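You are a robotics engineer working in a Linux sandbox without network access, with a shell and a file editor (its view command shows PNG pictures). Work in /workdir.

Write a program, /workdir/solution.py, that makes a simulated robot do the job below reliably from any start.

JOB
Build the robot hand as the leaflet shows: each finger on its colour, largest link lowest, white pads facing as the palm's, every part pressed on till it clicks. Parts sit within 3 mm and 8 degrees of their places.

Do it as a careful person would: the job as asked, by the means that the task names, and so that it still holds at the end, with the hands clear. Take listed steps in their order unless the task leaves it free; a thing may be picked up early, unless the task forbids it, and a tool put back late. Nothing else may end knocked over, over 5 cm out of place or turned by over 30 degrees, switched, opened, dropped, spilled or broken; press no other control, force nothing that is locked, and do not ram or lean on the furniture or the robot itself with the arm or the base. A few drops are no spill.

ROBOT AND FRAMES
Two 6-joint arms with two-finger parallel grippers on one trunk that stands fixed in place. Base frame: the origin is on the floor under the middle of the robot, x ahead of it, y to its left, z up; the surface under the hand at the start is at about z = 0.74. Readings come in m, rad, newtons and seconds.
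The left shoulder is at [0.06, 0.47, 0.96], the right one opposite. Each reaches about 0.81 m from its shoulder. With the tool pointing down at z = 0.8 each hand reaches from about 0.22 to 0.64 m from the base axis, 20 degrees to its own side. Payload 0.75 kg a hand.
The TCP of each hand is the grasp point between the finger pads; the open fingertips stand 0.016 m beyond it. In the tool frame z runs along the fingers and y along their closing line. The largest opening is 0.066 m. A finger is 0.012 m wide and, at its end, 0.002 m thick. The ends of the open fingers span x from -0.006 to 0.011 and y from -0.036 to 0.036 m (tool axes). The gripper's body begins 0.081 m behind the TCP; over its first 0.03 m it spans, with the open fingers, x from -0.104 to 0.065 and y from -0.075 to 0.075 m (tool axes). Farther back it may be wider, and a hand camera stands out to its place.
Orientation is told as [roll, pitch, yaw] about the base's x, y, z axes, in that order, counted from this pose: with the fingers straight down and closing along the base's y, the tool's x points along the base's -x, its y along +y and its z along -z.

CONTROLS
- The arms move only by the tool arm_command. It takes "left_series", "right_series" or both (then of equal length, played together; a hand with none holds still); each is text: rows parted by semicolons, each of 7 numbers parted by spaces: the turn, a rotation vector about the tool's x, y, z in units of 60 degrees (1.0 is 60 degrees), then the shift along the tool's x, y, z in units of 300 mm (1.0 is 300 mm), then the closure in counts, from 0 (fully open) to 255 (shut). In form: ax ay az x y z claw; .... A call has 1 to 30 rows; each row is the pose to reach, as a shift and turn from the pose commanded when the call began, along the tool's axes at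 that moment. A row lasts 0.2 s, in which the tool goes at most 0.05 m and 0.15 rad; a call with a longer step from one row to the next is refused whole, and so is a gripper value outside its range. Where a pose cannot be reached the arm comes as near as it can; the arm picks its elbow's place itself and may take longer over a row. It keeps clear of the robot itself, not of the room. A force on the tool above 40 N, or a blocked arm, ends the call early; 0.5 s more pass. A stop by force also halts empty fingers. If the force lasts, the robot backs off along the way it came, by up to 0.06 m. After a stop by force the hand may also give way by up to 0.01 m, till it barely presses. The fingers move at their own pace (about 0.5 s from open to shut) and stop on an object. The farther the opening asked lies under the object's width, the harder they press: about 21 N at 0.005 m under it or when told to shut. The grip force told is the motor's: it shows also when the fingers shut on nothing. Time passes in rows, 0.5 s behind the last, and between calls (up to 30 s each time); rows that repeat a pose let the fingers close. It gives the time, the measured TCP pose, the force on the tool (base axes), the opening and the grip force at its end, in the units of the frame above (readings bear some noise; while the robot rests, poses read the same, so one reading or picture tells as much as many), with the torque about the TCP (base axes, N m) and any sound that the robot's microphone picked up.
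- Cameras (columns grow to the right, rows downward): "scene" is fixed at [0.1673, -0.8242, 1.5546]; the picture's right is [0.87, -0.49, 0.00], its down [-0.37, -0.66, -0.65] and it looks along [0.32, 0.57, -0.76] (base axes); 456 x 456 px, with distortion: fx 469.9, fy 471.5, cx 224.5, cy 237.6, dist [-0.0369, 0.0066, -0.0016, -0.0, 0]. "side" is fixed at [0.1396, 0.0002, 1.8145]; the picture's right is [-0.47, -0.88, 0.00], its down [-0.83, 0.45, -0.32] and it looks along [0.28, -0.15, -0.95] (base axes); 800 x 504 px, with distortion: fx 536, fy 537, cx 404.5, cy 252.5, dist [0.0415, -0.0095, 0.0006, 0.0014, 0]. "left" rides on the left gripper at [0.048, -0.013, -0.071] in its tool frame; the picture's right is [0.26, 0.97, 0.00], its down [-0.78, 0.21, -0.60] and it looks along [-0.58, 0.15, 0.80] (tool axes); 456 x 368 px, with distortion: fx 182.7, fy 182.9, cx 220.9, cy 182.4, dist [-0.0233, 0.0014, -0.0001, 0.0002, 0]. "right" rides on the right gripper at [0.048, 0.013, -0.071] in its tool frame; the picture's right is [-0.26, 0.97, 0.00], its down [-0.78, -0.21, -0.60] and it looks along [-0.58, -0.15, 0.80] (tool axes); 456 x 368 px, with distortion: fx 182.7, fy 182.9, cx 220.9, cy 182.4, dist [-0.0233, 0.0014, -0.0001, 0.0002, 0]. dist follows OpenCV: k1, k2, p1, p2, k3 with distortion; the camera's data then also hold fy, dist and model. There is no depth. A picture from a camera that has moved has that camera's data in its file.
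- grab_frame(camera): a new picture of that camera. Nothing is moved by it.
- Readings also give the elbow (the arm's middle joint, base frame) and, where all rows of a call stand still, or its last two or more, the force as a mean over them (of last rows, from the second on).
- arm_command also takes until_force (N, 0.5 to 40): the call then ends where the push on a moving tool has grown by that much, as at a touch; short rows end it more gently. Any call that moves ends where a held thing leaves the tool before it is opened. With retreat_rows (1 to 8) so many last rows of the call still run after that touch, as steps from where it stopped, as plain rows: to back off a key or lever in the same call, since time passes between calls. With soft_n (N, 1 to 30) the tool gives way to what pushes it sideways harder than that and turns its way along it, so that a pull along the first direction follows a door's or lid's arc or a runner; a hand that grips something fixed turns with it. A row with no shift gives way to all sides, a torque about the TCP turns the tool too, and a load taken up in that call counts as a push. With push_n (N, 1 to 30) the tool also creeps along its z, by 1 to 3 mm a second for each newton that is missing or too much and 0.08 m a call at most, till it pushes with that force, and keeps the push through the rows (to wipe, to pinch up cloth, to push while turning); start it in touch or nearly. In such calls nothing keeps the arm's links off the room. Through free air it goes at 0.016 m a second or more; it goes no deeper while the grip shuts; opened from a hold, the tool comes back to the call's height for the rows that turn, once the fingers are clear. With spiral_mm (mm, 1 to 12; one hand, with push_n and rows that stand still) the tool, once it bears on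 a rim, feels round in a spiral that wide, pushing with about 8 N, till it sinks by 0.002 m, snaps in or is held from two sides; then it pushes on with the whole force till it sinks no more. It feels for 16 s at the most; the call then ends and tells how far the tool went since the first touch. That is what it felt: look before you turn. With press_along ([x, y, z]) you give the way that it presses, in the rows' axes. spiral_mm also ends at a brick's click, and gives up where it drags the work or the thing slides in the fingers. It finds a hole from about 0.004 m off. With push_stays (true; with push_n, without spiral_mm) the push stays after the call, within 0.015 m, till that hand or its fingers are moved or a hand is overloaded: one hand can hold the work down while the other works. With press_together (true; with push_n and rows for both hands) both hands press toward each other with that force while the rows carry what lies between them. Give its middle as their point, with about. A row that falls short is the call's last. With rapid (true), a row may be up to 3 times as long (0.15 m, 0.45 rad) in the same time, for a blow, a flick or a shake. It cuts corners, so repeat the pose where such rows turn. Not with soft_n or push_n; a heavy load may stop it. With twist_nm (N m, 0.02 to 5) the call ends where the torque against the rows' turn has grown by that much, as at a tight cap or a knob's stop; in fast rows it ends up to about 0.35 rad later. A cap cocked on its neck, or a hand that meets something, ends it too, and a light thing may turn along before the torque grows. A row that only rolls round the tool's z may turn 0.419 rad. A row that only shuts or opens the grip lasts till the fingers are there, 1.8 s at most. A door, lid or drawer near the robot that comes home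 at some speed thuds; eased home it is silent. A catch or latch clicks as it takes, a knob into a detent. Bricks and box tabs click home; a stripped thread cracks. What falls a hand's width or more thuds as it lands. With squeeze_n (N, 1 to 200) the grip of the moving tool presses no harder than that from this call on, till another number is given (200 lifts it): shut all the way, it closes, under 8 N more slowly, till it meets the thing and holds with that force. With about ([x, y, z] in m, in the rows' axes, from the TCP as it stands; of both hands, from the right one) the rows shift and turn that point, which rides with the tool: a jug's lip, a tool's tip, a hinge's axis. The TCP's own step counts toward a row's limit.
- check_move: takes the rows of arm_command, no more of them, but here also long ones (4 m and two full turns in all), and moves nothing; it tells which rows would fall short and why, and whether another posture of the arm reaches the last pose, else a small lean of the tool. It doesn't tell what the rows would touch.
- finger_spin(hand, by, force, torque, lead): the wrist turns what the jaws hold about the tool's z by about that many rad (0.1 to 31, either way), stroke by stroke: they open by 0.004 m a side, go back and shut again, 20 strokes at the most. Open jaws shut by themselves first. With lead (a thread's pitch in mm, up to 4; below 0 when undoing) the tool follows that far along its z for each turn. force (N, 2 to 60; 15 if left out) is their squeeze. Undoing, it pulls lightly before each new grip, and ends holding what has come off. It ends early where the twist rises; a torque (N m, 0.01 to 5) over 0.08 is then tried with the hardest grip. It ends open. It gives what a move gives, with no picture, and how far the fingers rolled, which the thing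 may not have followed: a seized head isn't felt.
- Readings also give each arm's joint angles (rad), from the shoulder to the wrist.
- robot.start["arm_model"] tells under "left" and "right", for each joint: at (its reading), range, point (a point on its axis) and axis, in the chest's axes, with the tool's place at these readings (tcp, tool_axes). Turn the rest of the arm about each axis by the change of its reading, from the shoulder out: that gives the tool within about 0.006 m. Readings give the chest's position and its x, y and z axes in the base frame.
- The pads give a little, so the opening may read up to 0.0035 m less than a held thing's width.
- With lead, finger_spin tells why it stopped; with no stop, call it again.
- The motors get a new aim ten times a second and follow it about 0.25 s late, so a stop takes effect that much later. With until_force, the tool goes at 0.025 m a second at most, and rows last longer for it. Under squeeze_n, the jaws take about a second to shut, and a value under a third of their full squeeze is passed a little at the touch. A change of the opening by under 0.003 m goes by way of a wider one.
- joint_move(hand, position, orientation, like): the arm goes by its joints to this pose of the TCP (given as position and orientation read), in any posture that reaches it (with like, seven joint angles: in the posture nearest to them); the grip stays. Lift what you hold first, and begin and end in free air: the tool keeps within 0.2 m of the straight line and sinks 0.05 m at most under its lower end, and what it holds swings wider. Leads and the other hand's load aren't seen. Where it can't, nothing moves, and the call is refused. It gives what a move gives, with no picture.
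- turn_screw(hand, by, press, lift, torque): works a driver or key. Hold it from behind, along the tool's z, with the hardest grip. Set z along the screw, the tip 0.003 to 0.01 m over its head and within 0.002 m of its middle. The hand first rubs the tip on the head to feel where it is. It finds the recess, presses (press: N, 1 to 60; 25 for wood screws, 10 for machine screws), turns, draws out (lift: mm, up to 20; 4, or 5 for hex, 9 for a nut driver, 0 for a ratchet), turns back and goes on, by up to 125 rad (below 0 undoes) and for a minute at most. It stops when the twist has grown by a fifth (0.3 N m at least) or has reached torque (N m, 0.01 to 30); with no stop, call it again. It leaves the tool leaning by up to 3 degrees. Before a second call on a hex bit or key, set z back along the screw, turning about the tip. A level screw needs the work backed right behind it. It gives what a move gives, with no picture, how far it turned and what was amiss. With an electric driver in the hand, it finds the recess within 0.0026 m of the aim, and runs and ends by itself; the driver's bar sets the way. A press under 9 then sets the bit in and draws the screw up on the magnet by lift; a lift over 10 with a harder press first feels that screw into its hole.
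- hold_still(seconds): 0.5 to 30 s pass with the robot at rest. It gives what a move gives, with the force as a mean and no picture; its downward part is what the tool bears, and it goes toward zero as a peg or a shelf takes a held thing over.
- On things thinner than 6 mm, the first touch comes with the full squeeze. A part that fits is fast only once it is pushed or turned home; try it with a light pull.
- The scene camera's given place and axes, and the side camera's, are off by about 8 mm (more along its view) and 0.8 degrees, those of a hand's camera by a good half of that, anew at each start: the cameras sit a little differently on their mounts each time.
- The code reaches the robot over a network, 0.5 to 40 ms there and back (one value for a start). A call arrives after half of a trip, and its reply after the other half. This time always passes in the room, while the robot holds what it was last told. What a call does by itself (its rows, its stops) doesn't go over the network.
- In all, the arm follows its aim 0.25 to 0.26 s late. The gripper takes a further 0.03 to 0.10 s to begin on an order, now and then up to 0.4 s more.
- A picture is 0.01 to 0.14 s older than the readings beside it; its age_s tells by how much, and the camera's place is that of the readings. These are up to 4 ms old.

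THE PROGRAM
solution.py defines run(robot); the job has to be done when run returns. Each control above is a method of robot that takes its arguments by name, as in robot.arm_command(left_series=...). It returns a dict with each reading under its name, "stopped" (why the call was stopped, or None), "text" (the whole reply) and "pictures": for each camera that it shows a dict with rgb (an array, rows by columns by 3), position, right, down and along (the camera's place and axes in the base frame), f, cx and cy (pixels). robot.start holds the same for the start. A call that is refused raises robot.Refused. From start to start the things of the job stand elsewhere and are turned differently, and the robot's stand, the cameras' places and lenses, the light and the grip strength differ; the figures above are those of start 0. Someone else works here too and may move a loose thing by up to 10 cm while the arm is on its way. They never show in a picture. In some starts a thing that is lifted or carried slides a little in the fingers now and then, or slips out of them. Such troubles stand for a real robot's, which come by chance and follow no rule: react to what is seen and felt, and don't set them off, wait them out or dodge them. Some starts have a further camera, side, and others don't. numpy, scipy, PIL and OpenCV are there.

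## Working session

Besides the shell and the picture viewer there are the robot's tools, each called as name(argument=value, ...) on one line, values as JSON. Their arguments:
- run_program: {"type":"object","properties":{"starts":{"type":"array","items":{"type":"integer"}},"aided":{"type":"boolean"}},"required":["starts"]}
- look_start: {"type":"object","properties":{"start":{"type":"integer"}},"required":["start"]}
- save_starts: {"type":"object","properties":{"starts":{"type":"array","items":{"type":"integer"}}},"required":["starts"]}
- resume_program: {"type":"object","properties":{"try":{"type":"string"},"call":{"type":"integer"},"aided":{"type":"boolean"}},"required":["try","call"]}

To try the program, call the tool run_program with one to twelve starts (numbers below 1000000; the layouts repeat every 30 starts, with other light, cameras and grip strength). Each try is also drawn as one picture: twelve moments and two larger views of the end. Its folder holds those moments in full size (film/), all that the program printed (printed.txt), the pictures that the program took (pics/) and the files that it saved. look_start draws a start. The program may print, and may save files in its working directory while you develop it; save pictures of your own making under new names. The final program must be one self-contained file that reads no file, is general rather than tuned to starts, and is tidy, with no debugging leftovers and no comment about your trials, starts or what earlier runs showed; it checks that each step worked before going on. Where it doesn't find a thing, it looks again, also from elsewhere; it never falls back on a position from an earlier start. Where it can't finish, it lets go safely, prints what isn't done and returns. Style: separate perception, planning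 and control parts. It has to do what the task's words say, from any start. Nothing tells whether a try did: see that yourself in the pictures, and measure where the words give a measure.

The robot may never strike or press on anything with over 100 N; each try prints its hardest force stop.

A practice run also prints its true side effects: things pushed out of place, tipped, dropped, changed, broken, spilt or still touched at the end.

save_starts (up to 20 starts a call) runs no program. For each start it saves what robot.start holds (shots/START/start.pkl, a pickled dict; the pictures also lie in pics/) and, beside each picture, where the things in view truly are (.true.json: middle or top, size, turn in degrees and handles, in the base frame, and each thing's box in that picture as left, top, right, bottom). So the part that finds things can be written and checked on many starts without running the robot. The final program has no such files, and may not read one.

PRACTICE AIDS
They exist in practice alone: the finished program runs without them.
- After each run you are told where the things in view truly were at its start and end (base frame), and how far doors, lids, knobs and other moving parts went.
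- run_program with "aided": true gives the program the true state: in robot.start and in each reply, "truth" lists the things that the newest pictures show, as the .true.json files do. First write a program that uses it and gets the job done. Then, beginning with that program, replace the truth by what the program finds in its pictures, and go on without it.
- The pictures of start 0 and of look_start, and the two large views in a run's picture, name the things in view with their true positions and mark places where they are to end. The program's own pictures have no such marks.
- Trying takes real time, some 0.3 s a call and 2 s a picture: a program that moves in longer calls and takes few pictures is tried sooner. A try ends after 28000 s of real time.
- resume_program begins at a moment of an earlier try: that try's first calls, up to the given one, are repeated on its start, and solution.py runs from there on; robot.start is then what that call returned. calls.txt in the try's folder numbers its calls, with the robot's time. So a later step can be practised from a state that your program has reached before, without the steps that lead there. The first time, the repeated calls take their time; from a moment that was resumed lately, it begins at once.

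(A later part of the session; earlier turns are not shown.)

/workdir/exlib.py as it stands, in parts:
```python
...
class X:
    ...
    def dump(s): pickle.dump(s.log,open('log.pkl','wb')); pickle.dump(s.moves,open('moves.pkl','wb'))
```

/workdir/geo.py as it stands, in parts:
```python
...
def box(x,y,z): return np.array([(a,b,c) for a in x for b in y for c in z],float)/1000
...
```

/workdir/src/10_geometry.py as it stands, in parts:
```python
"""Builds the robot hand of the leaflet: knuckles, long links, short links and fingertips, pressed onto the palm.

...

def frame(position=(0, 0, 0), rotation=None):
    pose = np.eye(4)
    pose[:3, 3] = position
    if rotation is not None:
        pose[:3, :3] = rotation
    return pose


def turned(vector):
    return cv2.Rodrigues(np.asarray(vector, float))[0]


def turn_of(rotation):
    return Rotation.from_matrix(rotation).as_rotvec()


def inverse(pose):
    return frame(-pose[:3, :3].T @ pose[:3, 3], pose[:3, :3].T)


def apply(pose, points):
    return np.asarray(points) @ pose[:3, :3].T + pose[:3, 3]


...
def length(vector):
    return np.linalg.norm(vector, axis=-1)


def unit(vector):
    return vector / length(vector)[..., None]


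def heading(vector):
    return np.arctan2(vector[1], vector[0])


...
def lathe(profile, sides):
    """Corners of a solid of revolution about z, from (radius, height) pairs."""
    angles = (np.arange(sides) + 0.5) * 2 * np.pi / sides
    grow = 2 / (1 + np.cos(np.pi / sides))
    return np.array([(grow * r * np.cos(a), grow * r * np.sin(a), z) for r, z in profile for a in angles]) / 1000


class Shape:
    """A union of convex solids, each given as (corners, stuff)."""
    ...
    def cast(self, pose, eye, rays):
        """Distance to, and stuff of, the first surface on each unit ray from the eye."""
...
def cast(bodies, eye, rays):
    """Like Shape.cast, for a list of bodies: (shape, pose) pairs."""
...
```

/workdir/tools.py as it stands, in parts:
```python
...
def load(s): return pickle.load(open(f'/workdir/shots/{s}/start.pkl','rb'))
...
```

```bash
cd /workdir && cat > src/20_models.py <<'EOF'
# ======================================================================================================================
# Models: what the parts, the palm, the leaflet and the gripper look like
# ======================================================================================================================

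NOTHING, RED, GREEN, BLUE, YELLOW, DARK, WHITE, METAL, UNKNOWN = range(9)
COLOURS = {RED: "red", GREEN: "green", BLUE: "blue", YELLOW: "yellow"}
TABLE = 0.74
PEG = 0.011


@dataclass(frozen=True)
class Kind:
    """A kind of part. Its frame lies in the middle of its foot: z up, the pad on -y, the motor on +y."""
    name: str
    width: float
    depth: float
    height: float
    pad: tuple = None       # width, lower edge, upper edge
    disc: tuple = None      # radius, height
    motor: tuple = None     # width, lower edge, upper edge
    peg: tuple = None       # width, depth


KNUCKLE = Kind("knuckle", 35, 30, 46, (24, 6, 40), (9.3, 33), (28.5, 11, 43), (14, 9))
LONG_LINK = Kind("long link", 28, 25, 36, (17, 7, 30), (7.7, 25), (21.5, 11, 33), (12, 8))
SHORT_LINK = Kind("short link", 24, 22, 25, (13, 6, 19), (6.8, 14.5), None, (10, 10))
FINGERTIP = Kind("fingertip", 24, 24, 30)
LINKS = (KNUCKLE, LONG_LINK, SHORT_LINK)
LAYERS = LINKS + (FINGERTIP,)

# The palm's frame lies on the table under the green socket, with x along the row and the pad on -y.
SOCKETS = {RED: (-52, 95), GREEN: (0, 95), BLUE: (52, 95), YELLOW: (107.7, 52.5)}

# The ways in which a part can rest on the table: upright first, then on its sides.
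RESTS = (np.eye(3), turned(Y * np.pi / 2), turned(-Y * np.pi / 2), turned(X * np.pi / 2), turned(-X * np.pi / 2))

LEAFLET_WIDTH, LEAFLET_LENGTH, LEAFLET_LEAN = 0.423, 0.305, 28 * DEGREE


def about(width):
    return -width / 2, width / 2


@functools.cache
def part_shape(kind, colour):
    if kind is FINGERTIP:
        radius = kind.width / 2
        dome = [(radius * np.cos(a), kind.height - radius + radius * np.sin(a))
                for a in np.radians([0, 22, 45, 66, 84])]
        return Shape([(lathe([(radius, 0)] + dome, 16), WHITE)])
    back, top = kind.depth / 2, kind.height
    disc = lathe([(kind.disc[0], x) for x in about(kind.width + 0.6)], 12)[:, [2, 0, 1]] + Z * kind.disc[1] / 1000
    solids = [(box(about(kind.width), about(kind.depth), (0, top)), colour),
              (box(about(kind.pad[0]), (-back - 2, -back + 1), kind.pad[1:]), WHITE),
              (box(about(kind.peg[0]), about(kind.peg[1]), (top - 1, top + PEG * 1000)), METAL),
              (disc, DARK)]
    if kind.motor:
        solids.append((box(about(kind.motor[0]), (back - 1, back + 7), kind.motor[1:]), DARK))
    return Shape(solids)


@functools.cache
def palm_shape():
    solids = [(box(about(144.2), about(39.7), (28.5, 95)), DARK),
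              (box((71, 126.4), about(36.1), (32.2, 52.5)), DARK),
              (box(about(100.3), (-22.3, -19), (35.4, 73.4)), WHITE),
              (box(about(146), about(98), (0, 4)), METAL),
              (lathe([(28, 3), (28, 30)], 8), METAL)]
    for colour, (x, z) in SOCKETS.items():
        front = -18.05 if colour == YELLOW else -19.85
        solids += [(box((x - 14.2, x + 14.2), about(28.4), (z - 1, z + 0.2)), colour),
                   (box((x - 13.2, x + 13.2), (front - 0.2, front + 1), (z - 15.5, z - 5.7)), colour),
                   (box((x - 7, x + 7), about(9), (z - 1, z + PEG * 1000)), METAL)]
    return Shape(solids)


@functools.cache
def leaflet_shape():
    """The leaning board with the room under it. Its frame lies in the middle of its foot, with x to its back."""
    back, top = LEAFLET_LENGTH * np.sin(LEAFLET_LEAN), LEAFLET_LENGTH * np.cos(LEAFLET_LEAN)
    corners = [(x, y, z) for y in about(LEAFLET_WIDTH) for x, z in ((0, 0), (back, top), (back + 0.03, 0))]
    return Shape([(np.array(corners), UNKNOWN)])


def jaw_solids(gap, stuff):
    """Each jaw is a wedge on a block, drawn as cuts: z, range of x, inner and outer distance from the gap."""
    wedge = ((16.5, (-1.8, 8), (0, 1.7)), (-30, (-18.5, 17.2), (4.5, 22.1)))
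    block = ((-29, (-19, 17.5), (4, 23)), (-50, (-26, 31), (6, 36)), (-70, (-33, 31), (8, 36)))
    return [(np.array([(x, side * (gap * 500 + y), z) for z, xs, ys in cuts for x in xs for y in ys]) / 1000, made_of)
            for side in (-1, 1) for cuts, made_of in ((wedge, stuff), (block, UNKNOWN))]


@functools.cache
def jaws_shape(gap_mm, stuff=UNKNOWN):
    return Shape(jaw_solids(gap_mm / 1000, stuff))


def nominal_eye(side):
    """The hand camera's pose in the tool frame, as drawn."""
    s = 1 if side == "right" else -1
    axes = [[-s * 0.256, -0.7758, -0.5768], [0.9667, -s * 0.2055, -s * 0.1527], [0, -0.5966, 0.8025]]
    return frame((0.048, s * 0.0127, -0.0707), Rotation.from_matrix(axes).as_matrix())


def rests_of(kind):
    return RESTS[:2] if kind is FINGERTIP else RESTS


def resting(kind, rotation, place):
    """The pose of a part that rests on the table, turned like this, with its centre over this place."""
    shape = part_shape(kind, RED)
    origin = np.asarray(place)[:2] - (rotation @ shape.centre)[:2]
    return frame((*origin, TABLE - (shape.corners @ rotation[2]).min()), rotation)


def seat_of(palm, colour, kind):
    """Where a part belongs."""
    x, z = SOCKETS[colour]
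    below = sum(lower.height for lower in LAYERS[:LAYERS.index(kind)])
    return palm @ frame((x / 1000, 0, (z + below) / 1000))


@dataclass(eq=False)
class Part:
    """A part as it was last seen."""
    kind: Kind
    colour: int
    pose: np.ndarray
    weight: float = 0.0     # how good the best look at it was
    votes: np.ndarray = field(default_factory=lambda: np.zeros(4))      # evidence for its four quarter turns

    @property
    def shape(self):
        return part_shape(self.kind, self.colour)

    @property
    def body(self):
        return self.shape, self.pose

    @property
    def centre(self):
        return apply(self.pose, self.shape.centre)

    @property
    def upright(self):
        return self.pose[2, 2] > 0.9

    def __str__(self):
        return self.kind.name if self.kind is FINGERTIP else f"{COLOURS[self.colour]} {self.kind.name}"


EOF
cat > src/30_perception.py <<'EOF'
# ======================================================================================================================
# Perception
# ======================================================================================================================

CHROMA = np.array([[1, -0.5, -0.5], [-0.5, 1, -0.5], [-0.5, -0.5, 1], [0.5, 0.5, -1]], np.float32)


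def camera_of(picture):
    axes = np.column_stack([picture["right"], picture["down"], picture["along"]])
    return frame(picture["position"], Rotation.from_matrix(axes).as_matrix())


class View:
    """A white-balanced picture with its camera. Signal 0 is the brightness, signals 1 to 4 are the colours."""

    def __init__(self, picture, camera):
        self.camera = camera
        self.focal = np.array([picture["f"], picture.get("fy", picture["f"])])
        self.middle = np.array([picture["cx"], picture["cy"]])
        self.distortion = np.array(picture.get("dist", np.zeros(5)), float)
        image = picture["rgb"].astype(np.float32)
        plain = image[::3, ::3].reshape(-1, 3)
        plain = plain[(plain.min(1) > 45) & (plain.max(1) < 245)]
        image /= np.median(plain / plain.mean(1, keepdims=True), 0) * np.median(plain.mean(1))
        chroma = image @ CHROMA.T
        self.size = np.array(image.shape[1::-1])
        self.signals = [image.mean(2)] + [np.ascontiguousarray(chroma[..., i]) for i in range(4)]
        strength = np.clip((chroma.max(2) / np.maximum(image.max(2), 0.25) - 0.22) / 0.2, 0, 1)
        self.shares = {colour: strength * (chroma.argmax(2) == colour - 1) for colour in COLOURS}
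        self.shares[DARK] = (1 - strength) * np.clip((0.62 - self.signals[0]) / 0.25, 0, 1)
        self.shares[WHITE] = 1 - strength - self.shares[DARK]

    @property
    def eye(self):
        return self.camera[:3, 3]

    def project(self, points):
        """Pixels of points in the base frame; points behind or far beside the camera land outside the picture."""
        local = (points - self.eye) @ self.camera[:3, :3]
        depth = np.maximum(local[..., 2], np.maximum(length(local[..., :2]) / 2.2, 1e-9))
        x, y = local[..., 0] / depth, local[..., 1] / depth
        k1, k2, p1, p2, k3 = self.distortion
        r = x * x + y * y
        gain = 1 + r * (k1 + r * (k2 + r * k3))
        bent = [x * gain + 2 * p1 * x * y + p2 * (r + 2 * x * x), y * gain + p1 * (r + 2 * y * y) + 2 * p2 * x * y]
        return np.stack(bent, -1) * self.focal + self.middle

    def rays(self, pixels):
        matrix = np.array([[self.focal[0], 0, self.middle[0]], [0, self.focal[1], self.middle[1]], [0, 0, 1]])
        flat = cv2.undistortPoints(np.asarray(pixels, float).reshape(-1, 1, 2), matrix, self.distortion).reshape(-1, 2)
        return unit(np.column_stack([flat, np.ones(len(flat))])) @ self.camera[:3, :3].T

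    def inside(self, pixels, margin=1):
        return ((pixels >= margin) & (pixels <= self.size - 1 - margin)).all(-1)

    def at_height(self, rays, height):
        return self.eye + rays * ((height - self.eye[2]) / np.minimum(rays[..., 2:], -0.05))

    def open_mask(self, bodies):
        """1 where none of these bodies can hide a part on the table."""
        columns, rows = np.meshgrid(*[np.arange(1.5, n, 4) for n in self.size])
        rays = self.rays(np.dstack([columns, rows]))
        distance, stuff = cast(bodies, self.eye, rays)
        hides = (stuff == UNKNOWN) | (self.eye[2] + rays[:, 2] * np.minimum(distance, 9) > TABLE + 0.02) & (stuff > 0)
        mask = cv2.resize(1 - hides.reshape(rows.shape).astype(np.float32), None, fx=4, fy=4)
        return (mask[:self.size[1], :self.size[0]] > 0.9).astype(np.float32)


def sample(image, pixels, mode=cv2.INTER_LINEAR):
    """The image at a two-dimensional array of pixels; 0 outside."""
    return cv2.remap(image, pixels.astype(np.float32), None, mode)


# ---- Fitting a model to the edges in a picture -----------------------------------------------------------------------

def outline(view, shape, pose):
    """Points about 2.5 pixels apart on the silhouette and sharp edges of a body, with the edges' directions."""
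    front = shape.planes[:, :3] @ apply(inverse(pose), view.eye) + shape.planes[:, 3] > 0
    one, other = front[shape.faces].T
    sharp = shape.planes[shape.faces, :3].prod(1).sum(1) < 0.3
    edges = apply(pose, shape.edges[(one != other) | (one & other & sharp)])
    ends = view.project(edges)
    counts = np.clip(np.round(length(ends[:, 0] - ends[:, 1]) / 2.5), 1, 60).astype(int)
    edge = np.repeat(np.arange(len(edges)), counts)
    share = (np.arange(len(edge)) - np.repeat(np.cumsum(counts) - counts, counts) + 0.5) / counts[edge]
    direction = edges[edge, 1] - edges[edge, 0]
    return edges[edge, 0] + direction * share[:, None], direction


def expected_steps(stuff):
    """From the stuff met across each edge (six probes): the signal that steps there, the step's sign, and its worth."""
    before, after = stuff[:, 2], stuff[:, 3]
    signal, sign, worth = np.zeros(len(stuff), int), np.zeros(len(stuff)), np.zeros(len(stuff))
    coloured = [(side >= RED) & (side <= YELLOW) for side in (before, after)]
    is_before, is_after = stuff == before[:, None], stuff == after[:, None]
    even_before, even_after = is_before[:, :3].all(1), is_after[:, 3:].all(1)
    grey = even_before & even_after & ~coloured[0] & ~coloured[1] & (before != after)
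    worth[grey] = 0.6
    sign[grey] = ((before == DARK) * 1.0 - (after == DARK))[grey]
    fold = is_before.all(1) & coloured[0]
    signal[fold], worth[fold] = before[fold], 0.3
    ends = coloured[0] & even_before & ~is_before[:, 3:].any(1)
    signal[ends], sign[ends], worth[ends] = before[ends], -1, 1
    begins = coloured[1] & even_after & ~is_after[:, :3].any(1)
    signal[begins], sign[begins], worth[begins] = after[begins], 1, 1
    worth[((stuff == METAL) | (stuff == UNKNOWN)).any(1)] = 0
    return signal, sign, worth


def match_edges(view, bodies, others, reach):
    """Searches across the bodies' visible edges. Gives points, normals, offsets in pixels, worths and firmness."""
    points, directions = (np.vstack(part) for part in zip(*[outline(view, *body) for body in bodies]))
    seen = view.inside(view.project(points), 4)
    sight = points[seen] - view.eye
    seen[seen] = cast(bodies + others, view.eye, unit(sight))[0] > length(sight) - 3e-4
    if seen.sum() < 8:
        return None
    points, pixels = points[seen], view.project(points[seen])
    along = unit(view.project(points + directions[seen] * 1e-3) - pixels + 1e-15)
    normals = along[:, ::-1] * (-1, 1)
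    probes = pixels[:, None] + normals[:, None] * np.array([-2.4, -1.4, -0.3, 0.3, 1.4, 2.4])[:, None]
    signal, sign, worth = expected_steps(cast(bodies + others, view.eye, view.rays(probes))[1].reshape(-1, 6))
    steps = np.arange(-reach - 1.5, reach + 1.51, 0.5)
    lines = pixels[:, None] + normals[:, None] * steps[:, None]
    profile = np.zeros(lines.shape[:2])
    for i in np.unique(signal):
        its = signal == i
        for beside in (-0.8, 0, 0.8):
            profile[its] += sample(view.signals[i], lines[its] + along[its, None] * beside, cv2.INTER_CUBIC) / 3
    slope = profile[:, 4:] + profile[:, 3:-1] - profile[:, 1:-3] - profile[:, :-4]
    slope = np.where(sign[:, None] == 0, np.abs(slope), slope * sign[:, None])
    left, mid, right, steps = slope[:, :-2], slope[:, 1:-1], slope[:, 2:], steps[3:-3]
    peaks = mid * (mid >= left) * (mid > right)
    best = np.arange(len(points)), (peaks * np.exp(-0.5 * (steps / reach) ** 2)).argmax(1)
    bend = np.minimum(left[best] - 2 * mid[best] + right[best], -1e-9)
    offsets = steps[best[1]] + 0.25 * np.clip((left[best] - right[best]) / bend, -1, 1)
    return points, normals, offsets, worth, np.clip((peaks[best] - 0.03) / 0.1, 0, 1)


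def fit(view, bodies, others, shift, turn, reach, axes=np.eye(3), pivot=None):
    """Moves the bodies as one till their edges meet the picture's; the other bodies only hide them.

    shift and turn tell how far off they may be along and about the axes, reach how many pixels that makes.
    Gives the motion, and the share of the visible edges that are met.
    """
    pivot = apply(bodies[0][1], bodies[0][0].centre) if pivot is None else pivot
    both = np.kron(np.eye(2), axes)
    prior = both @ np.diag(np.concatenate([shift * np.ones(3), turn * np.ones(3)]) ** -2.0) @ both.T
    state, motion, share = np.zeros(6), np.eye(4), 0.0
    for reach in [r for r in (16, 12, 9, 6, 4, 3) if r <= reach] + [2, 2]:
        matches = match_edges(view, [(shape, motion @ pose) for shape, pose in bodies], others, reach)
        if matches is None:
            return np.eye(4), 0.0
        points, normals, offsets, worth, firmness = matches
        pixels = view.project(points)
        gain = np.column_stack([((view.project(points + 1e-6 * e) - pixels) * normals).sum(1) / 1e-6 for e in np.eye(3)])
        jacobian = np.column_stack([gain, np.cross(points - pivot - state[:3], gain)])
        step = np.zeros(6)
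        for scale in reach / np.array([2, 3, 5, 5]):
            weights = worth * firmness / (1 + ((offsets - jacobian @ step) / scale) ** 2) ** 2 / (2 * scale) ** 2
            step = np.linalg.solve(jacobian.T @ (jacobian * weights[:, None]) + prior,
                                   jacobian.T @ (weights * offsets) - prior @ state)
        state += step
        motion = frame(pivot + state[:3], turned(state[3:])) @ frame(-pivot)
        share = (worth * firmness * (np.abs(offsets - jacobian @ step) < 1)).sum() / max(worth.sum(), 8)
    return motion, share


def best_fit(view, bodies, others, guesses, enough, **spread):
    """Fits from one guess (a motion) after the other till one is good enough. Gives the best."""
    best = np.eye(4), -1.0
    for guess in guesses:
        motion, share = fit(view, [(shape, guess @ pose) for shape, pose in bodies], others, **spread)
        if share > best[1]:
            best = motion @ guess, share
        if share >= enough:
            break
    return best


def find_eye(picture, side, gap):
    """The hand camera's true pose in the tool frame, from the jaws in its picture, and how well they were met."""
    view = View(picture, nominal_eye(side))
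    guesses = [frame(0.004 * d) for d in (0 * X, X, -X, Y, -Y)]
    motion, share = best_fit(view, [(jaws_shape(round(gap * 1000, 1), DARK), np.eye(4))], [], guesses, 1.0,
                             shift=0.005, turn=0.004, reach=12)
    return inverse(motion) @ view.camera, share


# ---- The palm and the leaflet ----------------------------------------------------------------------------------------

def socket_rows(view):
    """Pixels of four spots that lie like the palm's red, green, blue and yellow patches, the likeliest first."""
    patches = np.array(list(SOCKETS.values())) / 1000
    spots = []
    for colour, height in zip(SOCKETS, patches[:, 1]):
        _, _, sizes, pixels = cv2.connectedComponentsWithStats((view.shares[colour] > 0.5).astype(np.uint8))
        pixels = pixels[1:][sizes[1:, cv2.CC_STAT_AREA] > 25]
        if not len(pixels):
            return []
        spots.append(list(zip(pixels, view.at_height(view.rays(pixels), TABLE + height)[:, :2])))
    rows = []
    for red, green, blue in itertools.product(*spots[:3]):
        span = (blue[1] - red[1]) / (patches[2, 0] - patches[0, 0])
        bend = length((red[1] + blue[1]) / 2 - green[1])
        if 0.7 < length(span) < 1.4 and bend < 0.012:
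            yellow = min(spots[3], key=lambda spot: length(green[1] + span * patches[3, 0] - spot[1]))
            miss = length(green[1] + span * patches[3, 0] - yellow[1])
            if miss < 0.035:
                pose = frame((*green[1], TABLE), turned(Z * heading(span)))
                rows.append((bend + miss / 3, pose, np.array([red[0], green[0], blue[0], yellow[0]])))
    return [row[1:] for row in sorted(rows, key=lambda row: row[0])]


def find_palm(view, jaws):
    """The bare palm's pose as this camera has it, be the camera some degrees off; or None."""
    patches = np.array([(x, 0, z) for x, z in SOCKETS.values()]) / 1000
    best, best_share = None, 0.55
    for guess, pixels in socket_rows(view)[:4]:
        def posed(x):
            return guess @ frame(x[:3], turned(x[3:]))

        def misses(x):
            return np.concatenate([(view.project(apply(posed(x), patches)) - pixels).ravel() / 2, x[3:5] / 0.05])

        pose = posed(least_squares(misses, np.zeros(6)).x)
        motion, share = fit(view, [(palm_shape(), pose)], [jaws], shift=0.015, turn=0.08, reach=9)
        if share > best_share:
            best, best_share = motion @ pose, share
    return best


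def find_leaflet(views, palm):
    """The leaflet's pose, by its white rim against the table, from (view, open mask) pairs; or None."""
    half, up = LEAFLET_WIDTH / 2, np.array([np.sin(LEAFLET_LEAN), 0, np.cos(LEAFLET_LEAN)])
    foot, flank = np.linspace(-half + 0.01, half - 0.01, 16)[:, None] * Y, np.linspace(0.01, 0.15, 6)[:, None] * up
    rim = np.vstack([foot, flank + half * Y, flank - half * Y])
    inward = np.vstack([np.tile(up, (len(foot), 1)), np.tile(-Y, (len(flank), 1)), np.tile(Y, (len(flank), 1))])
    images = [(view, view.signals[0] * mask) for view, mask in views]

    def contrast(places, turn, width):
        pairs = np.vstack([rim + inward * width, rim - inward * width]) @ turned(Z * turn).T
        total = np.zeros(len(places))
        for view, image in images:
            inner, outer = np.split(sample(image, view.project(places[:, None] + pairs)), 2, axis=1)
            step = np.clip((inner - outer) / (outer + 1e-6), -0.1, 0.25)
            total += (step * (outer > 0.6) * (inner > 0.3)).sum(1)
        return total

    place, turn, score = palm[:3, 3] + 0.25 * X, 0.0, 0.0
    for width, xs, ys, turns in ((0.014, 0.18, 0.45, 0.45), (0.007, 0.02, 0.03, 0.06), (0.004, 0.008, 0.012, 0.025)):
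        places = np.mgrid[-xs:xs:width, -ys:ys:1.5 * width, 0:1].reshape(3, -1).T + place
        scores = [(contrast(places, a, width), a) for a in turn + np.arange(-turns, turns + 1e-6, width * 4)]
        score, turn = max(scores, key=lambda pair: pair[0].max())
        place = places[score.argmax()]
    return frame(place, turned(Z * turn)) if score.max() > 4 else None


# ---- Loose parts -----------------------------------------------------------------------------------------------------

CELL, TEMPLATE_CELLS, SHIFT_CELLS = 0.0015, 25, 9
TURN_STEPS, SLOPE_STEP, RANGE_STEP = 24, 7.5 * DEGREE, 0.35
SIGHT_HEIGHT, SIGHT_RANGE = 0.02, 0.56


def window(eye, point, cells):
    """A square of points round this one that faces the eye and stands upright in its sight."""
    along = unit(point - eye)
    across = unit(np.cross(along, Z) - 1e-9 * Y)
    steps = np.arange(-cells, cells + 1) * CELL
    return point + steps[None, :, None] * across + steps[:, None, None] * np.cross(along, across)


@functools.cache
def template(kind, rest, turn_step, slope_step, range_step):
    """The stuff in the window on a resting part, seen along x and downward at this slope and range."""
    along = np.sin(slope_step * SLOPE_STEP) * X - np.cos(slope_step * SLOPE_STEP) * Z
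    point = Z * (TABLE + SIGHT_HEIGHT)
    eye = point - along * np.exp(range_step * RANGE_STEP)
    shape, rotation = part_shape(kind, RED), turned(Z * turn_step * 2 * np.pi / TURN_STEPS) @ RESTS[rest]
    centre = apply(resting(kind, rotation, point), shape.centre)
    pose = resting(kind, rotation, point + along * (centre[2] - point[2]) / along[2])
    points = window(eye, point, TEMPLATE_CELLS)
    rays = unit(points - eye).reshape(-1, 3)
    distance, stuff = shape.cast(pose, eye, rays)
    if kind is FINGERTIP:
        heights = (eye[2] + rays[:, 2] * np.minimum(distance, 9) - TABLE) / (2 * (centre[2] - TABLE))
        shades = np.where(stuff > 0, heights, 0).reshape(points.shape[:2]).astype(np.float32)
        return cv2.GaussianBlur(shades, (0, 0), 0.8)[8:-8, 8:-8].copy()
    return np.dstack([(stuff == s).reshape(points.shape[:2]) for s in (RED, DARK, WHITE)]).astype(np.uint8)


def seeds(view, mask):
    """Places on the table where a colour, or a white spot, stands out, as (colour, point) pairs."""
    cell = 0.003
    steps = np.arange(-SIGHT_RANGE, SIGHT_RANGE, cell)
    points = np.dstack([*np.meshgrid(steps + view.eye[0], steps + view.eye[1]),
                        np.full((len(steps),) * 2, TABLE + SIGHT_HEIGHT)])
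    pixels, sight = view.project(points), points - view.eye
    usable = (sample(mask, pixels) > 0.9) & (length(sight) < SIGHT_RANGE) & (sight[..., 2] < -0.4 * length(sight))

    def blurred(image, width):
        return cv2.GaussianBlur(image, (0, 0), width / cell)

    maps = {colour: blurred(sample(view.shares[colour] * mask, pixels), 0.009) - 0.15 for colour in COLOURS}
    light = sample(view.signals[0], pixels)
    grey = usable * sample(view.shares[WHITE], pixels) + 1e-6
    around = blurred(light * grey, 0.018) / blurred(grey, 0.018)
    maps[WHITE] = blurred(grey * (light / (around + 1e-6) - 1), 0.005) - 0.06
    return [(colour, point) for colour, peaks in maps.items()
            for point in points[usable & (peaks > 0) & (peaks == cv2.dilate(peaks, np.ones((7, 7))))]]


def matches_at(view, point, kinds, rests, score):
    """Every way a part may rest near the point, as (score, share, kind, pose, rest, turn step), the best first."""
    sight = point - view.eye
    slope, distance = round(np.arccos(-unit(sight)[2]) / SLOPE_STEP), round(np.log(length(sight)) / RANGE_STEP)
    points = window(view.eye, point, SHIFT_CELLS)
    found = []
    for kind, rest in itertools.product(kinds, rests):
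        turns = TURN_STEPS if kind is not FINGERTIP or rest else 1
        for step in range(turns):
            value, share, cell = score(template(kind, rest, step, slope, distance))
            found.append((value, share, kind, rest, step, cell))
    found.sort(key=lambda match: -match[0])
    value, share, kind, rest, step, cell = found[0]
    rotation = turned(Z * (heading(sight) + step * 2 * np.pi / TURN_STEPS)) @ RESTS[rest]
    height = apply(resting(kind, rotation, point), part_shape(kind, RED).centre)[2]
    pose = resting(kind, rotation, view.at_height(unit(points[cell[1], cell[0]] - view.eye), height))
    votes = [max((other[0] for other in found if other[2:4] == (kind, rest)
                  and (other[4] - step - quarter * TURN_STEPS // 4 + 1) % TURN_STEPS <= 2), default=value)
             for quarter in range(4)]
    return value, share, kind, pose, np.array(votes) - value


def recognise_link(view, mask, colour, point, rests):
    """The link of this colour that best explains the picture near the point, with its score; or None."""
    pixels = view.project(window(view.eye, point, TEMPLATE_CELLS + SHIFT_CELLS))
    own, dark, light = (sample(view.shares[stuff], pixels) for stuff in (colour, DARK, WHITE))
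    visible = sample(mask, pixels)
    evidence = np.dstack([own - light - 0.6 * dark - 0.2 * (1 - own - light - dark),
                          0.7 * dark - own - 0.5 * light, 0.3 * light - own - 0.3 * dark]) * visible[..., None]

    def score(stuff):
        _, value, _, cell = cv2.minMaxLoc(cv2.matchTemplate(evidence, stuff.astype(np.float32), cv2.TM_CCORR))
        return value, value / (stuff.sum((0, 1)) @ (1, 0.7, 0.3)), cell

    value, share, kind, pose, votes = matches_at(view, point, LINKS, rests, score)
    return value, share, Part(kind, colour, pose, votes=votes)


def recognise_fingertip(view, mask, point, rests):
    """The fingertip that best explains the picture near the point, with its score."""
    pixels = view.project(window(view.eye, point, TEMPLATE_CELLS + SHIFT_CELLS - 8))
    grey = sample(view.shares[WHITE] * mask, pixels, cv2.INTER_LINEAR) > 0.7
    light = sample(view.signals[0], pixels, cv2.INTER_CUBIC)
    light = np.where(grey, light, np.median(light[grey]) if grey.any() else 0).astype(np.float32)

    def score(shades):
        _, value, _, cell = cv2.minMaxLoc(cv2.matchTemplate(light, shades, cv2.TM_CCOEFF_NORMED))
        return value, value, cell

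    value, share, kind, pose, _ = matches_at(view, point, [FINGERTIP], rests[:2], score)
    return value, share, Part(kind, WHITE, pose)


EOF
cat > lib.py <<'EOF'
import glob,os
for _f in sorted(glob.glob('/workdir/src/[0-8]*.py')): exec(compile(open(_f).read(),_f,'exec'))
EOF
python -c "import lib; print(len(lib.palm_shape().cloud),len(lib.leaflet_shape().cloud),len(lib.part_shape(lib.KNUCKLE,1).cloud),len(lib.part_shape(lib.FINGERTIP,1).cloud))"
```

```text
2226 2005 939 293
```

```bash
cd /workdir && cat >> src/30_perception.py <<'EOF'
def find_parts(view, mask, fixtures, rests):
    """The loose parts on the table in this view; the fixtures are the bodies that may hide them."""
    matches = []
    for colour, point in seeds(view, mask):
        if colour == WHITE:
            value, share, part = recognise_fingertip(view, mask, point, rests)
        else:
            value, share, part = recognise_link(view, mask, colour, point, rests)
        if share > (0.68 if colour == WHITE else 0.5):
            matches.append((value, share, part))
    parts = []
    for _, share, part in sorted(matches, key=lambda match: -match[0]):
        if all(length((part.centre - other.centre)[:2]) > 0.022 for other in parts):
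            distance = length(part.centre - view.eye)
            free = sample(mask, view.project(apply(part.pose, part.shape.corners))[None]).mean()
            part.weight = share * (0.1 + free ** 6) / distance ** 2
            part.votes *= part.weight / 500
            part.share = share
            parts.append(part)
    for part in parts:
        if length(part.centre - view.eye) < 0.32:
            others = fixtures + [other.body for other in parts if other is not part]
            motion, share = fit(view, [part.body], others, shift=(0.004, 0.004, 0.002), turn=(0.005, 0.005, 0.12),
                                reach=4)
            part.pose = motion @ part.pose
            part.edges = share
    return parts


EOF
cat > src/40_planning.py <<'EOF'
# ======================================================================================================================
# Planning
# ======================================================================================================================

# ---- The arms' kinematics: waist, shoulder, elbow, forearm roll, wrist, hand roll ------------------------------------

SIDES = ("left", "right")
SHOULDERS = {"left": np.array([0.06, 0.47, 0.96]), "right": np.array([0.06, -0.47, 0.96])}
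UPPER_ARM, FOREARM, HAND, CRANK = np.hypot(0.3, 0.06), 0.3, 0.2, np.arctan2(0.06, 0.3)
LOWEST = np.array([-2.0, -1.3, 0.5, -2.9, 0.3, -2.9])
HIGHEST = np.array([2.0, 1.15, 2.9, 2.9, 2.1, 2.9])
DOWN = np.diag([-1.0, 1.0, -1.0])


def arm_frames(side, joints):
    """Elbow, wrist, tool pose, and the six joints' axes."""
    waist = turned(Z * joints[0])
    forearm = waist @ turned(Y * (joints[1] + joints[2]))
    rolled = forearm @ turned(Z * joints[3])
    hand = rolled @ turned(Y * joints[4]) @ turned(Z * joints[5])
    elbow = SHOULDERS[side] + UPPER_ARM * (waist @ turned(Y * (joints[1] + CRANK)))[:, 2]
    wrist = elbow + FOREARM * forearm[:, 2]
    axes = np.array([Z, waist[:, 1], waist[:, 1], forearm[:, 2], rolled[:, 1], hand[:, 2]])
    return elbow, wrist, frame(wrist + HAND * hand[:, 2], hand), axes


def forward(side, joints):
    return arm_frames(side, joints)[2]


def backward(side, pose):
    """Joint angles for a tool pose; out of reach, the arm comes out stretched."""
    wrist = pose[:3, 3] - HAND * pose[:3, 2] - SHOULDERS[side]
    reach = np.sqrt(wrist @ wrist)
    slope = np.arccos(wrist[2] / reach)
    upper = slope - np.arccos(min(1, (UPPER_ARM ** 2 + reach ** 2 - FOREARM ** 2) / (2 * UPPER_ARM * reach)))
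    lower = slope + np.arccos(min(1, (FOREARM ** 2 + reach ** 2 - UPPER_ARM ** 2) / (2 * FOREARM * reach)))
    hand = (turned(Z * heading(wrist)) @ turned(Y * lower)).T @ pose[:3, :3]
    return np.array([heading(wrist), upper - CRANK, lower - upper + CRANK, np.arctan2(hand[1, 2], hand[0, 2]),
                     np.arccos(np.clip(hand[2, 2], -1, 1)), np.arctan2(hand[2, 1], -hand[2, 0])])


def comfortable(joints):
    return (joints > LOWEST).all() and (joints < HIGHEST).all()


def calibrate(sightings):
    """The zero errors of both arms' joints and the palm's pose, from (side, joints read, palm in the tool frame)."""
    middle = palm_shape().centre

    def unpack(x):
        return dict(zip(SIDES, x[:12].reshape(2, 6))), frame(x[12:15], turned(Z * x[15]))

    def misses(x):
        errors, palm = unpack(x)
        out = [x[:12] / np.tile([0.03, 0.025, 0.025, 0.06, 0.05, 0.07], 2), [(x[14] - TABLE) / 0.001]]
        for side, joints, relative in sightings:
            tool = forward(side, joints + errors[side])
            seen = tool @ relative
            out += [(apply(seen, middle) - apply(palm, middle)) / 0.0025,
                    turn_of(seen[:3, :3] @ palm[:3, :3].T) / 0.012,
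                    (tool - forward(side, joints))[:3, 3] / 0.012]
        return np.concatenate(out)

    side, joints, relative = sightings[0]
    guess = forward(side, joints) @ relative
    start = np.concatenate([np.zeros(12), guess[:2, 3], [TABLE, heading(guess[:3, 0])]])
    return unpack(least_squares(misses, start, loss="soft_l1", f_scale=1.5).x)


EOF
cat > t21.py <<'EOF'
from lib import *; from tools import *; import time
np.set_printoptions(linewidth=200,suppress=True,precision=1)
ref={(s,h,i):(Tt,eye) for s,h,i,Tr,Tt,eye,r,n in pickle.load(open('err.pkl','rb')) if n>230 and r<.6}
res=pickle.load(open('palms.pkl','rb')); out={}
for s in (0,3,9,18,6):
    L=pickle.load(open(f'runs/008_start{s}/log.pkl','rb')); S=[]; V=[]; t0=time.time()
    for h in SIDES:
        LL=[l for l in L if l['cam']==h]; E=[find_eye(l['pic'],h,.066) for l in LL[:4]]
        print(s,h,[((1000*(e-nominal_eye(h))[:3,3]).round(1).tolist(),round(sh,2)) for e,sh in E]); eye=max(E,key=lambda e:e[1])[0]; n=0
        for i,l in enumerate(LL):
            Tr=camera_of(l['pic'])@inverse(nominal_eye(h)); q=backward(h,Tr); Tr=forward(h,q); v=View(l['pic'],Tr@eye)
            V.append((h,i,q,eye,l['pic']))
            P=find_palm(v,(jaws_shape(66),Tr))
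            if P is not None: S.append((h,q,inverse(Tr)@P)); n+=1
        print(' palm views',n)
    t1=time.time(); err,palm=calibrate(S); print(' ',np.degrees(err['left']),np.degrees(err['right']),1000*palm[:3,3],np.degrees(heading(palm[:3,0])).round(2),1000*res[s][0][:3,3])
    D=np.array([np.r_[1000*(forward(h,q+err[h])-ref[s,h,i][0])[:3,3],np.degrees(turn_of(forward(h,q+err[h])[:3,:3]@ref[s,h,i][0][:3,:3].T))] for h,i,q,_,_ in V if (s,h,i) in ref])
    print('  rms',np.sqrt((D**2).mean(0)),'max',np.abs(D).max(0)); t2=time.time()
    views=[]
    for h,i,q,eye,pic in V:
        T=forward(h,q+err[h]); v=View(pic,T@eye); views.append((v,v.open_mask([(jaws_shape(66),T),(palm_shape(),palm)])))
    t3=time.time(); lf=find_leaflet(views[::2],palm); print('  leaflet',None if lf is None else (1000*(lf-palm)[:2,3],np.degrees(heading(lf[:3,0]))),'t',np.diff([t0,t1,t2,t3,time.time()]))
    out[s]=(err,palm,lf,V)
pickle.dump(out,open('cal.pkl','wb'))
EOF
python t21.py
```

```text
0 left [([-5.6, -2.5, 5.6], np.float64(1.0)), ([-5.6, -2.5, 5.6], np.float64(1.0)), ([-5.6, -2.5, 5.6], np.float64(1.0)), ([-5.6, -2.4, 5.5], np.float64(0.96))]
 palm views 2
0 right [([3.2, 0.9, 3.3], np.float64(0.99)), ([3.2, 1.0, 3.2], np.float64(0.99)), ([3.2, 0.9, 3.3], np.float64(0.98)), ([3.2, 1.0, 2.9], np.float64(0.63))]
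 palm views 7
  [-1.9  0.9 -0.8  3.9  0.5  1.5] [ 0.6 -0.3  0.3 -1.1  1.8  1.1] [ 417.7 -160.1  740.3] -89.78 [ 424.9 -159.7  741.8]
  rms [7.2 2.9 3.4 0.4 0.8 0.5] max [11.1  6.7  9.   1.   1.2  1.3]
  leaflet (array([ 232., -186.]), np.float64(3.0366763141933624)) t [9.8 0.8 3.5 3.8]
3 left [([0.9, 4.0, 9.8], np.float64(0.99)), ([0.9, 4.0, 9.8], np.float64(1.0)), ([0.9, 4.0, 9.8], np.float64(1.0)), ([0.9, 4.0, 9.7], np.float64(0.95))]
 palm views 2
3 right [([6.4, -2.4, -1.4], np.float64(0.99)), ([6.5, -2.4, -1.4], np.float64(0.98)), ([6.4, -2.4, -1.4], np.float64(0.99)), ([6.5, -2.4, -1.5], np.float64(0.94))]
 palm views 4
  [ 1.   0.3 -1.  -2.8 -1.  -1.1] [-1.5 -0.3  0.6  3.7 -2.  -0.1] [484.4 -10.6 740.2] -92.17 [474.1 -10.2 740.9]
  rms [8.2 3.4 2.3 1.3 0.6 1.3] max [13.   4.9  5.3  2.4  1.1  1.8]
  leaflet (array([ 201., -165.]), np.float64(-2.4637185190625432)) t [10.5  0.7  2.9  3.6]
9 left [([-8.0, -1.2, 2.6], np.float64(1.0)), ([-8.0, -1.2, 2.6], np.float64(1.0)), ([-8.0, -1.2, 2.6], np.float64(1.0)), ([-8.0, -1.2, 2.6], np.float64(0.99))]
 palm views 1
9 right [([-1.0, 0.2, 1.5], np.float64(0.96)), ([-1.0, 0.1, 1.6], np.float64(0.99)), ([-1.0, 0.1, 1.5], np.float64(0.99)), ([-0.9, 0.2, 1.1], np.float64(0.65))]
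 palm views 5
  [0.9 0.6 0.7 0.4 0.7 3. ] [ 1.5 -0.6  0.7 -3.4 -1.9  6.3] [ 475.7 -112.5  740.2] -89.95 [ 474.7 -111.3  740.2]
  rms [2.5 2.9 4.4 0.5 0.5 0.4] max [ 4.6  4.9 10.   1.   1.1  0.8]
  leaflet (array([ 239., -312.]), np.float64(12.891550390443518)) t [11.9  0.9  2.8  3.7]
18 left [([-0.2, -2.0, 2.5], np.float64(0.99)), ([-0.2, -2.0, 2.5], np.float64(1.0)), ([-0.2, -2.0, 2.5], np.float64(0.96)), ([-0.2, -2.0, 2.4], np.float64(0.96))]
 palm views 5
18 right [([-0.9, -2.5, -5.5], np.float64(0.99)), ([-0.9, -2.6, -5.5], np.float64(1.0)), ([-0.9, -2.5, -5.5], np.float64(1.0)), ([-1.0, -2.5, -5.8], np.float64(0.8))]
 palm views 4
  [-0.4 -0.1  0.2  2.2  1.  -0.6] [-1.  -0.2  0.3  3.5  0.6 -3.3] [422.2 141.1 740.2] -90.21 [424.8 139.7 741.8]
  rms [4.2 2.9 1.7 0.1 0.5 0.3] max [6.4 4.5 3.3 0.2 0.8 0.6]
  leaflet (array([ 183., -222.]), np.float64(-3.1512678732195307)) t [10.9  0.9  2.9  3.8]
6 left [([-0.8, 0.6, 5.2], np.float64(1.0)), ([-0.8, 0.6, 5.2], np.float64(1.0)), ([-0.8, 0.7, 5.2], np.float64(1.0)), ([-0.8, 0.6, 5.2], np.float64(0.99))]
 palm views 4
6 right [([2.0, -1.3, -5.8], np.float64(1.0)), ([2.0, -1.3, -5.8], np.float64(0.99)), ([2.0, -1.3, -5.8], np.float64(1.0)), ([2.0, -1.3, -6.1], np.float64(0.91))]
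 palm views 5
  [-0.3 -0.2  0.3  0.6 -0.9 -1.1] [-1.  -0.3 -0.   2.5  0.4  1.1] [377.  -10.7 740.1] -90.33 [374.6 -10.5 739.8]
  rms [2.1 1.  1.9 0.2 0.6 0.4] max [5.3 1.8 5.2 0.5 1.2 0.8]
  leaflet (array([ 215., -207.]), np.float64(-11.172677005051053)) t [9.7 0.8 2.7 3.3]
```

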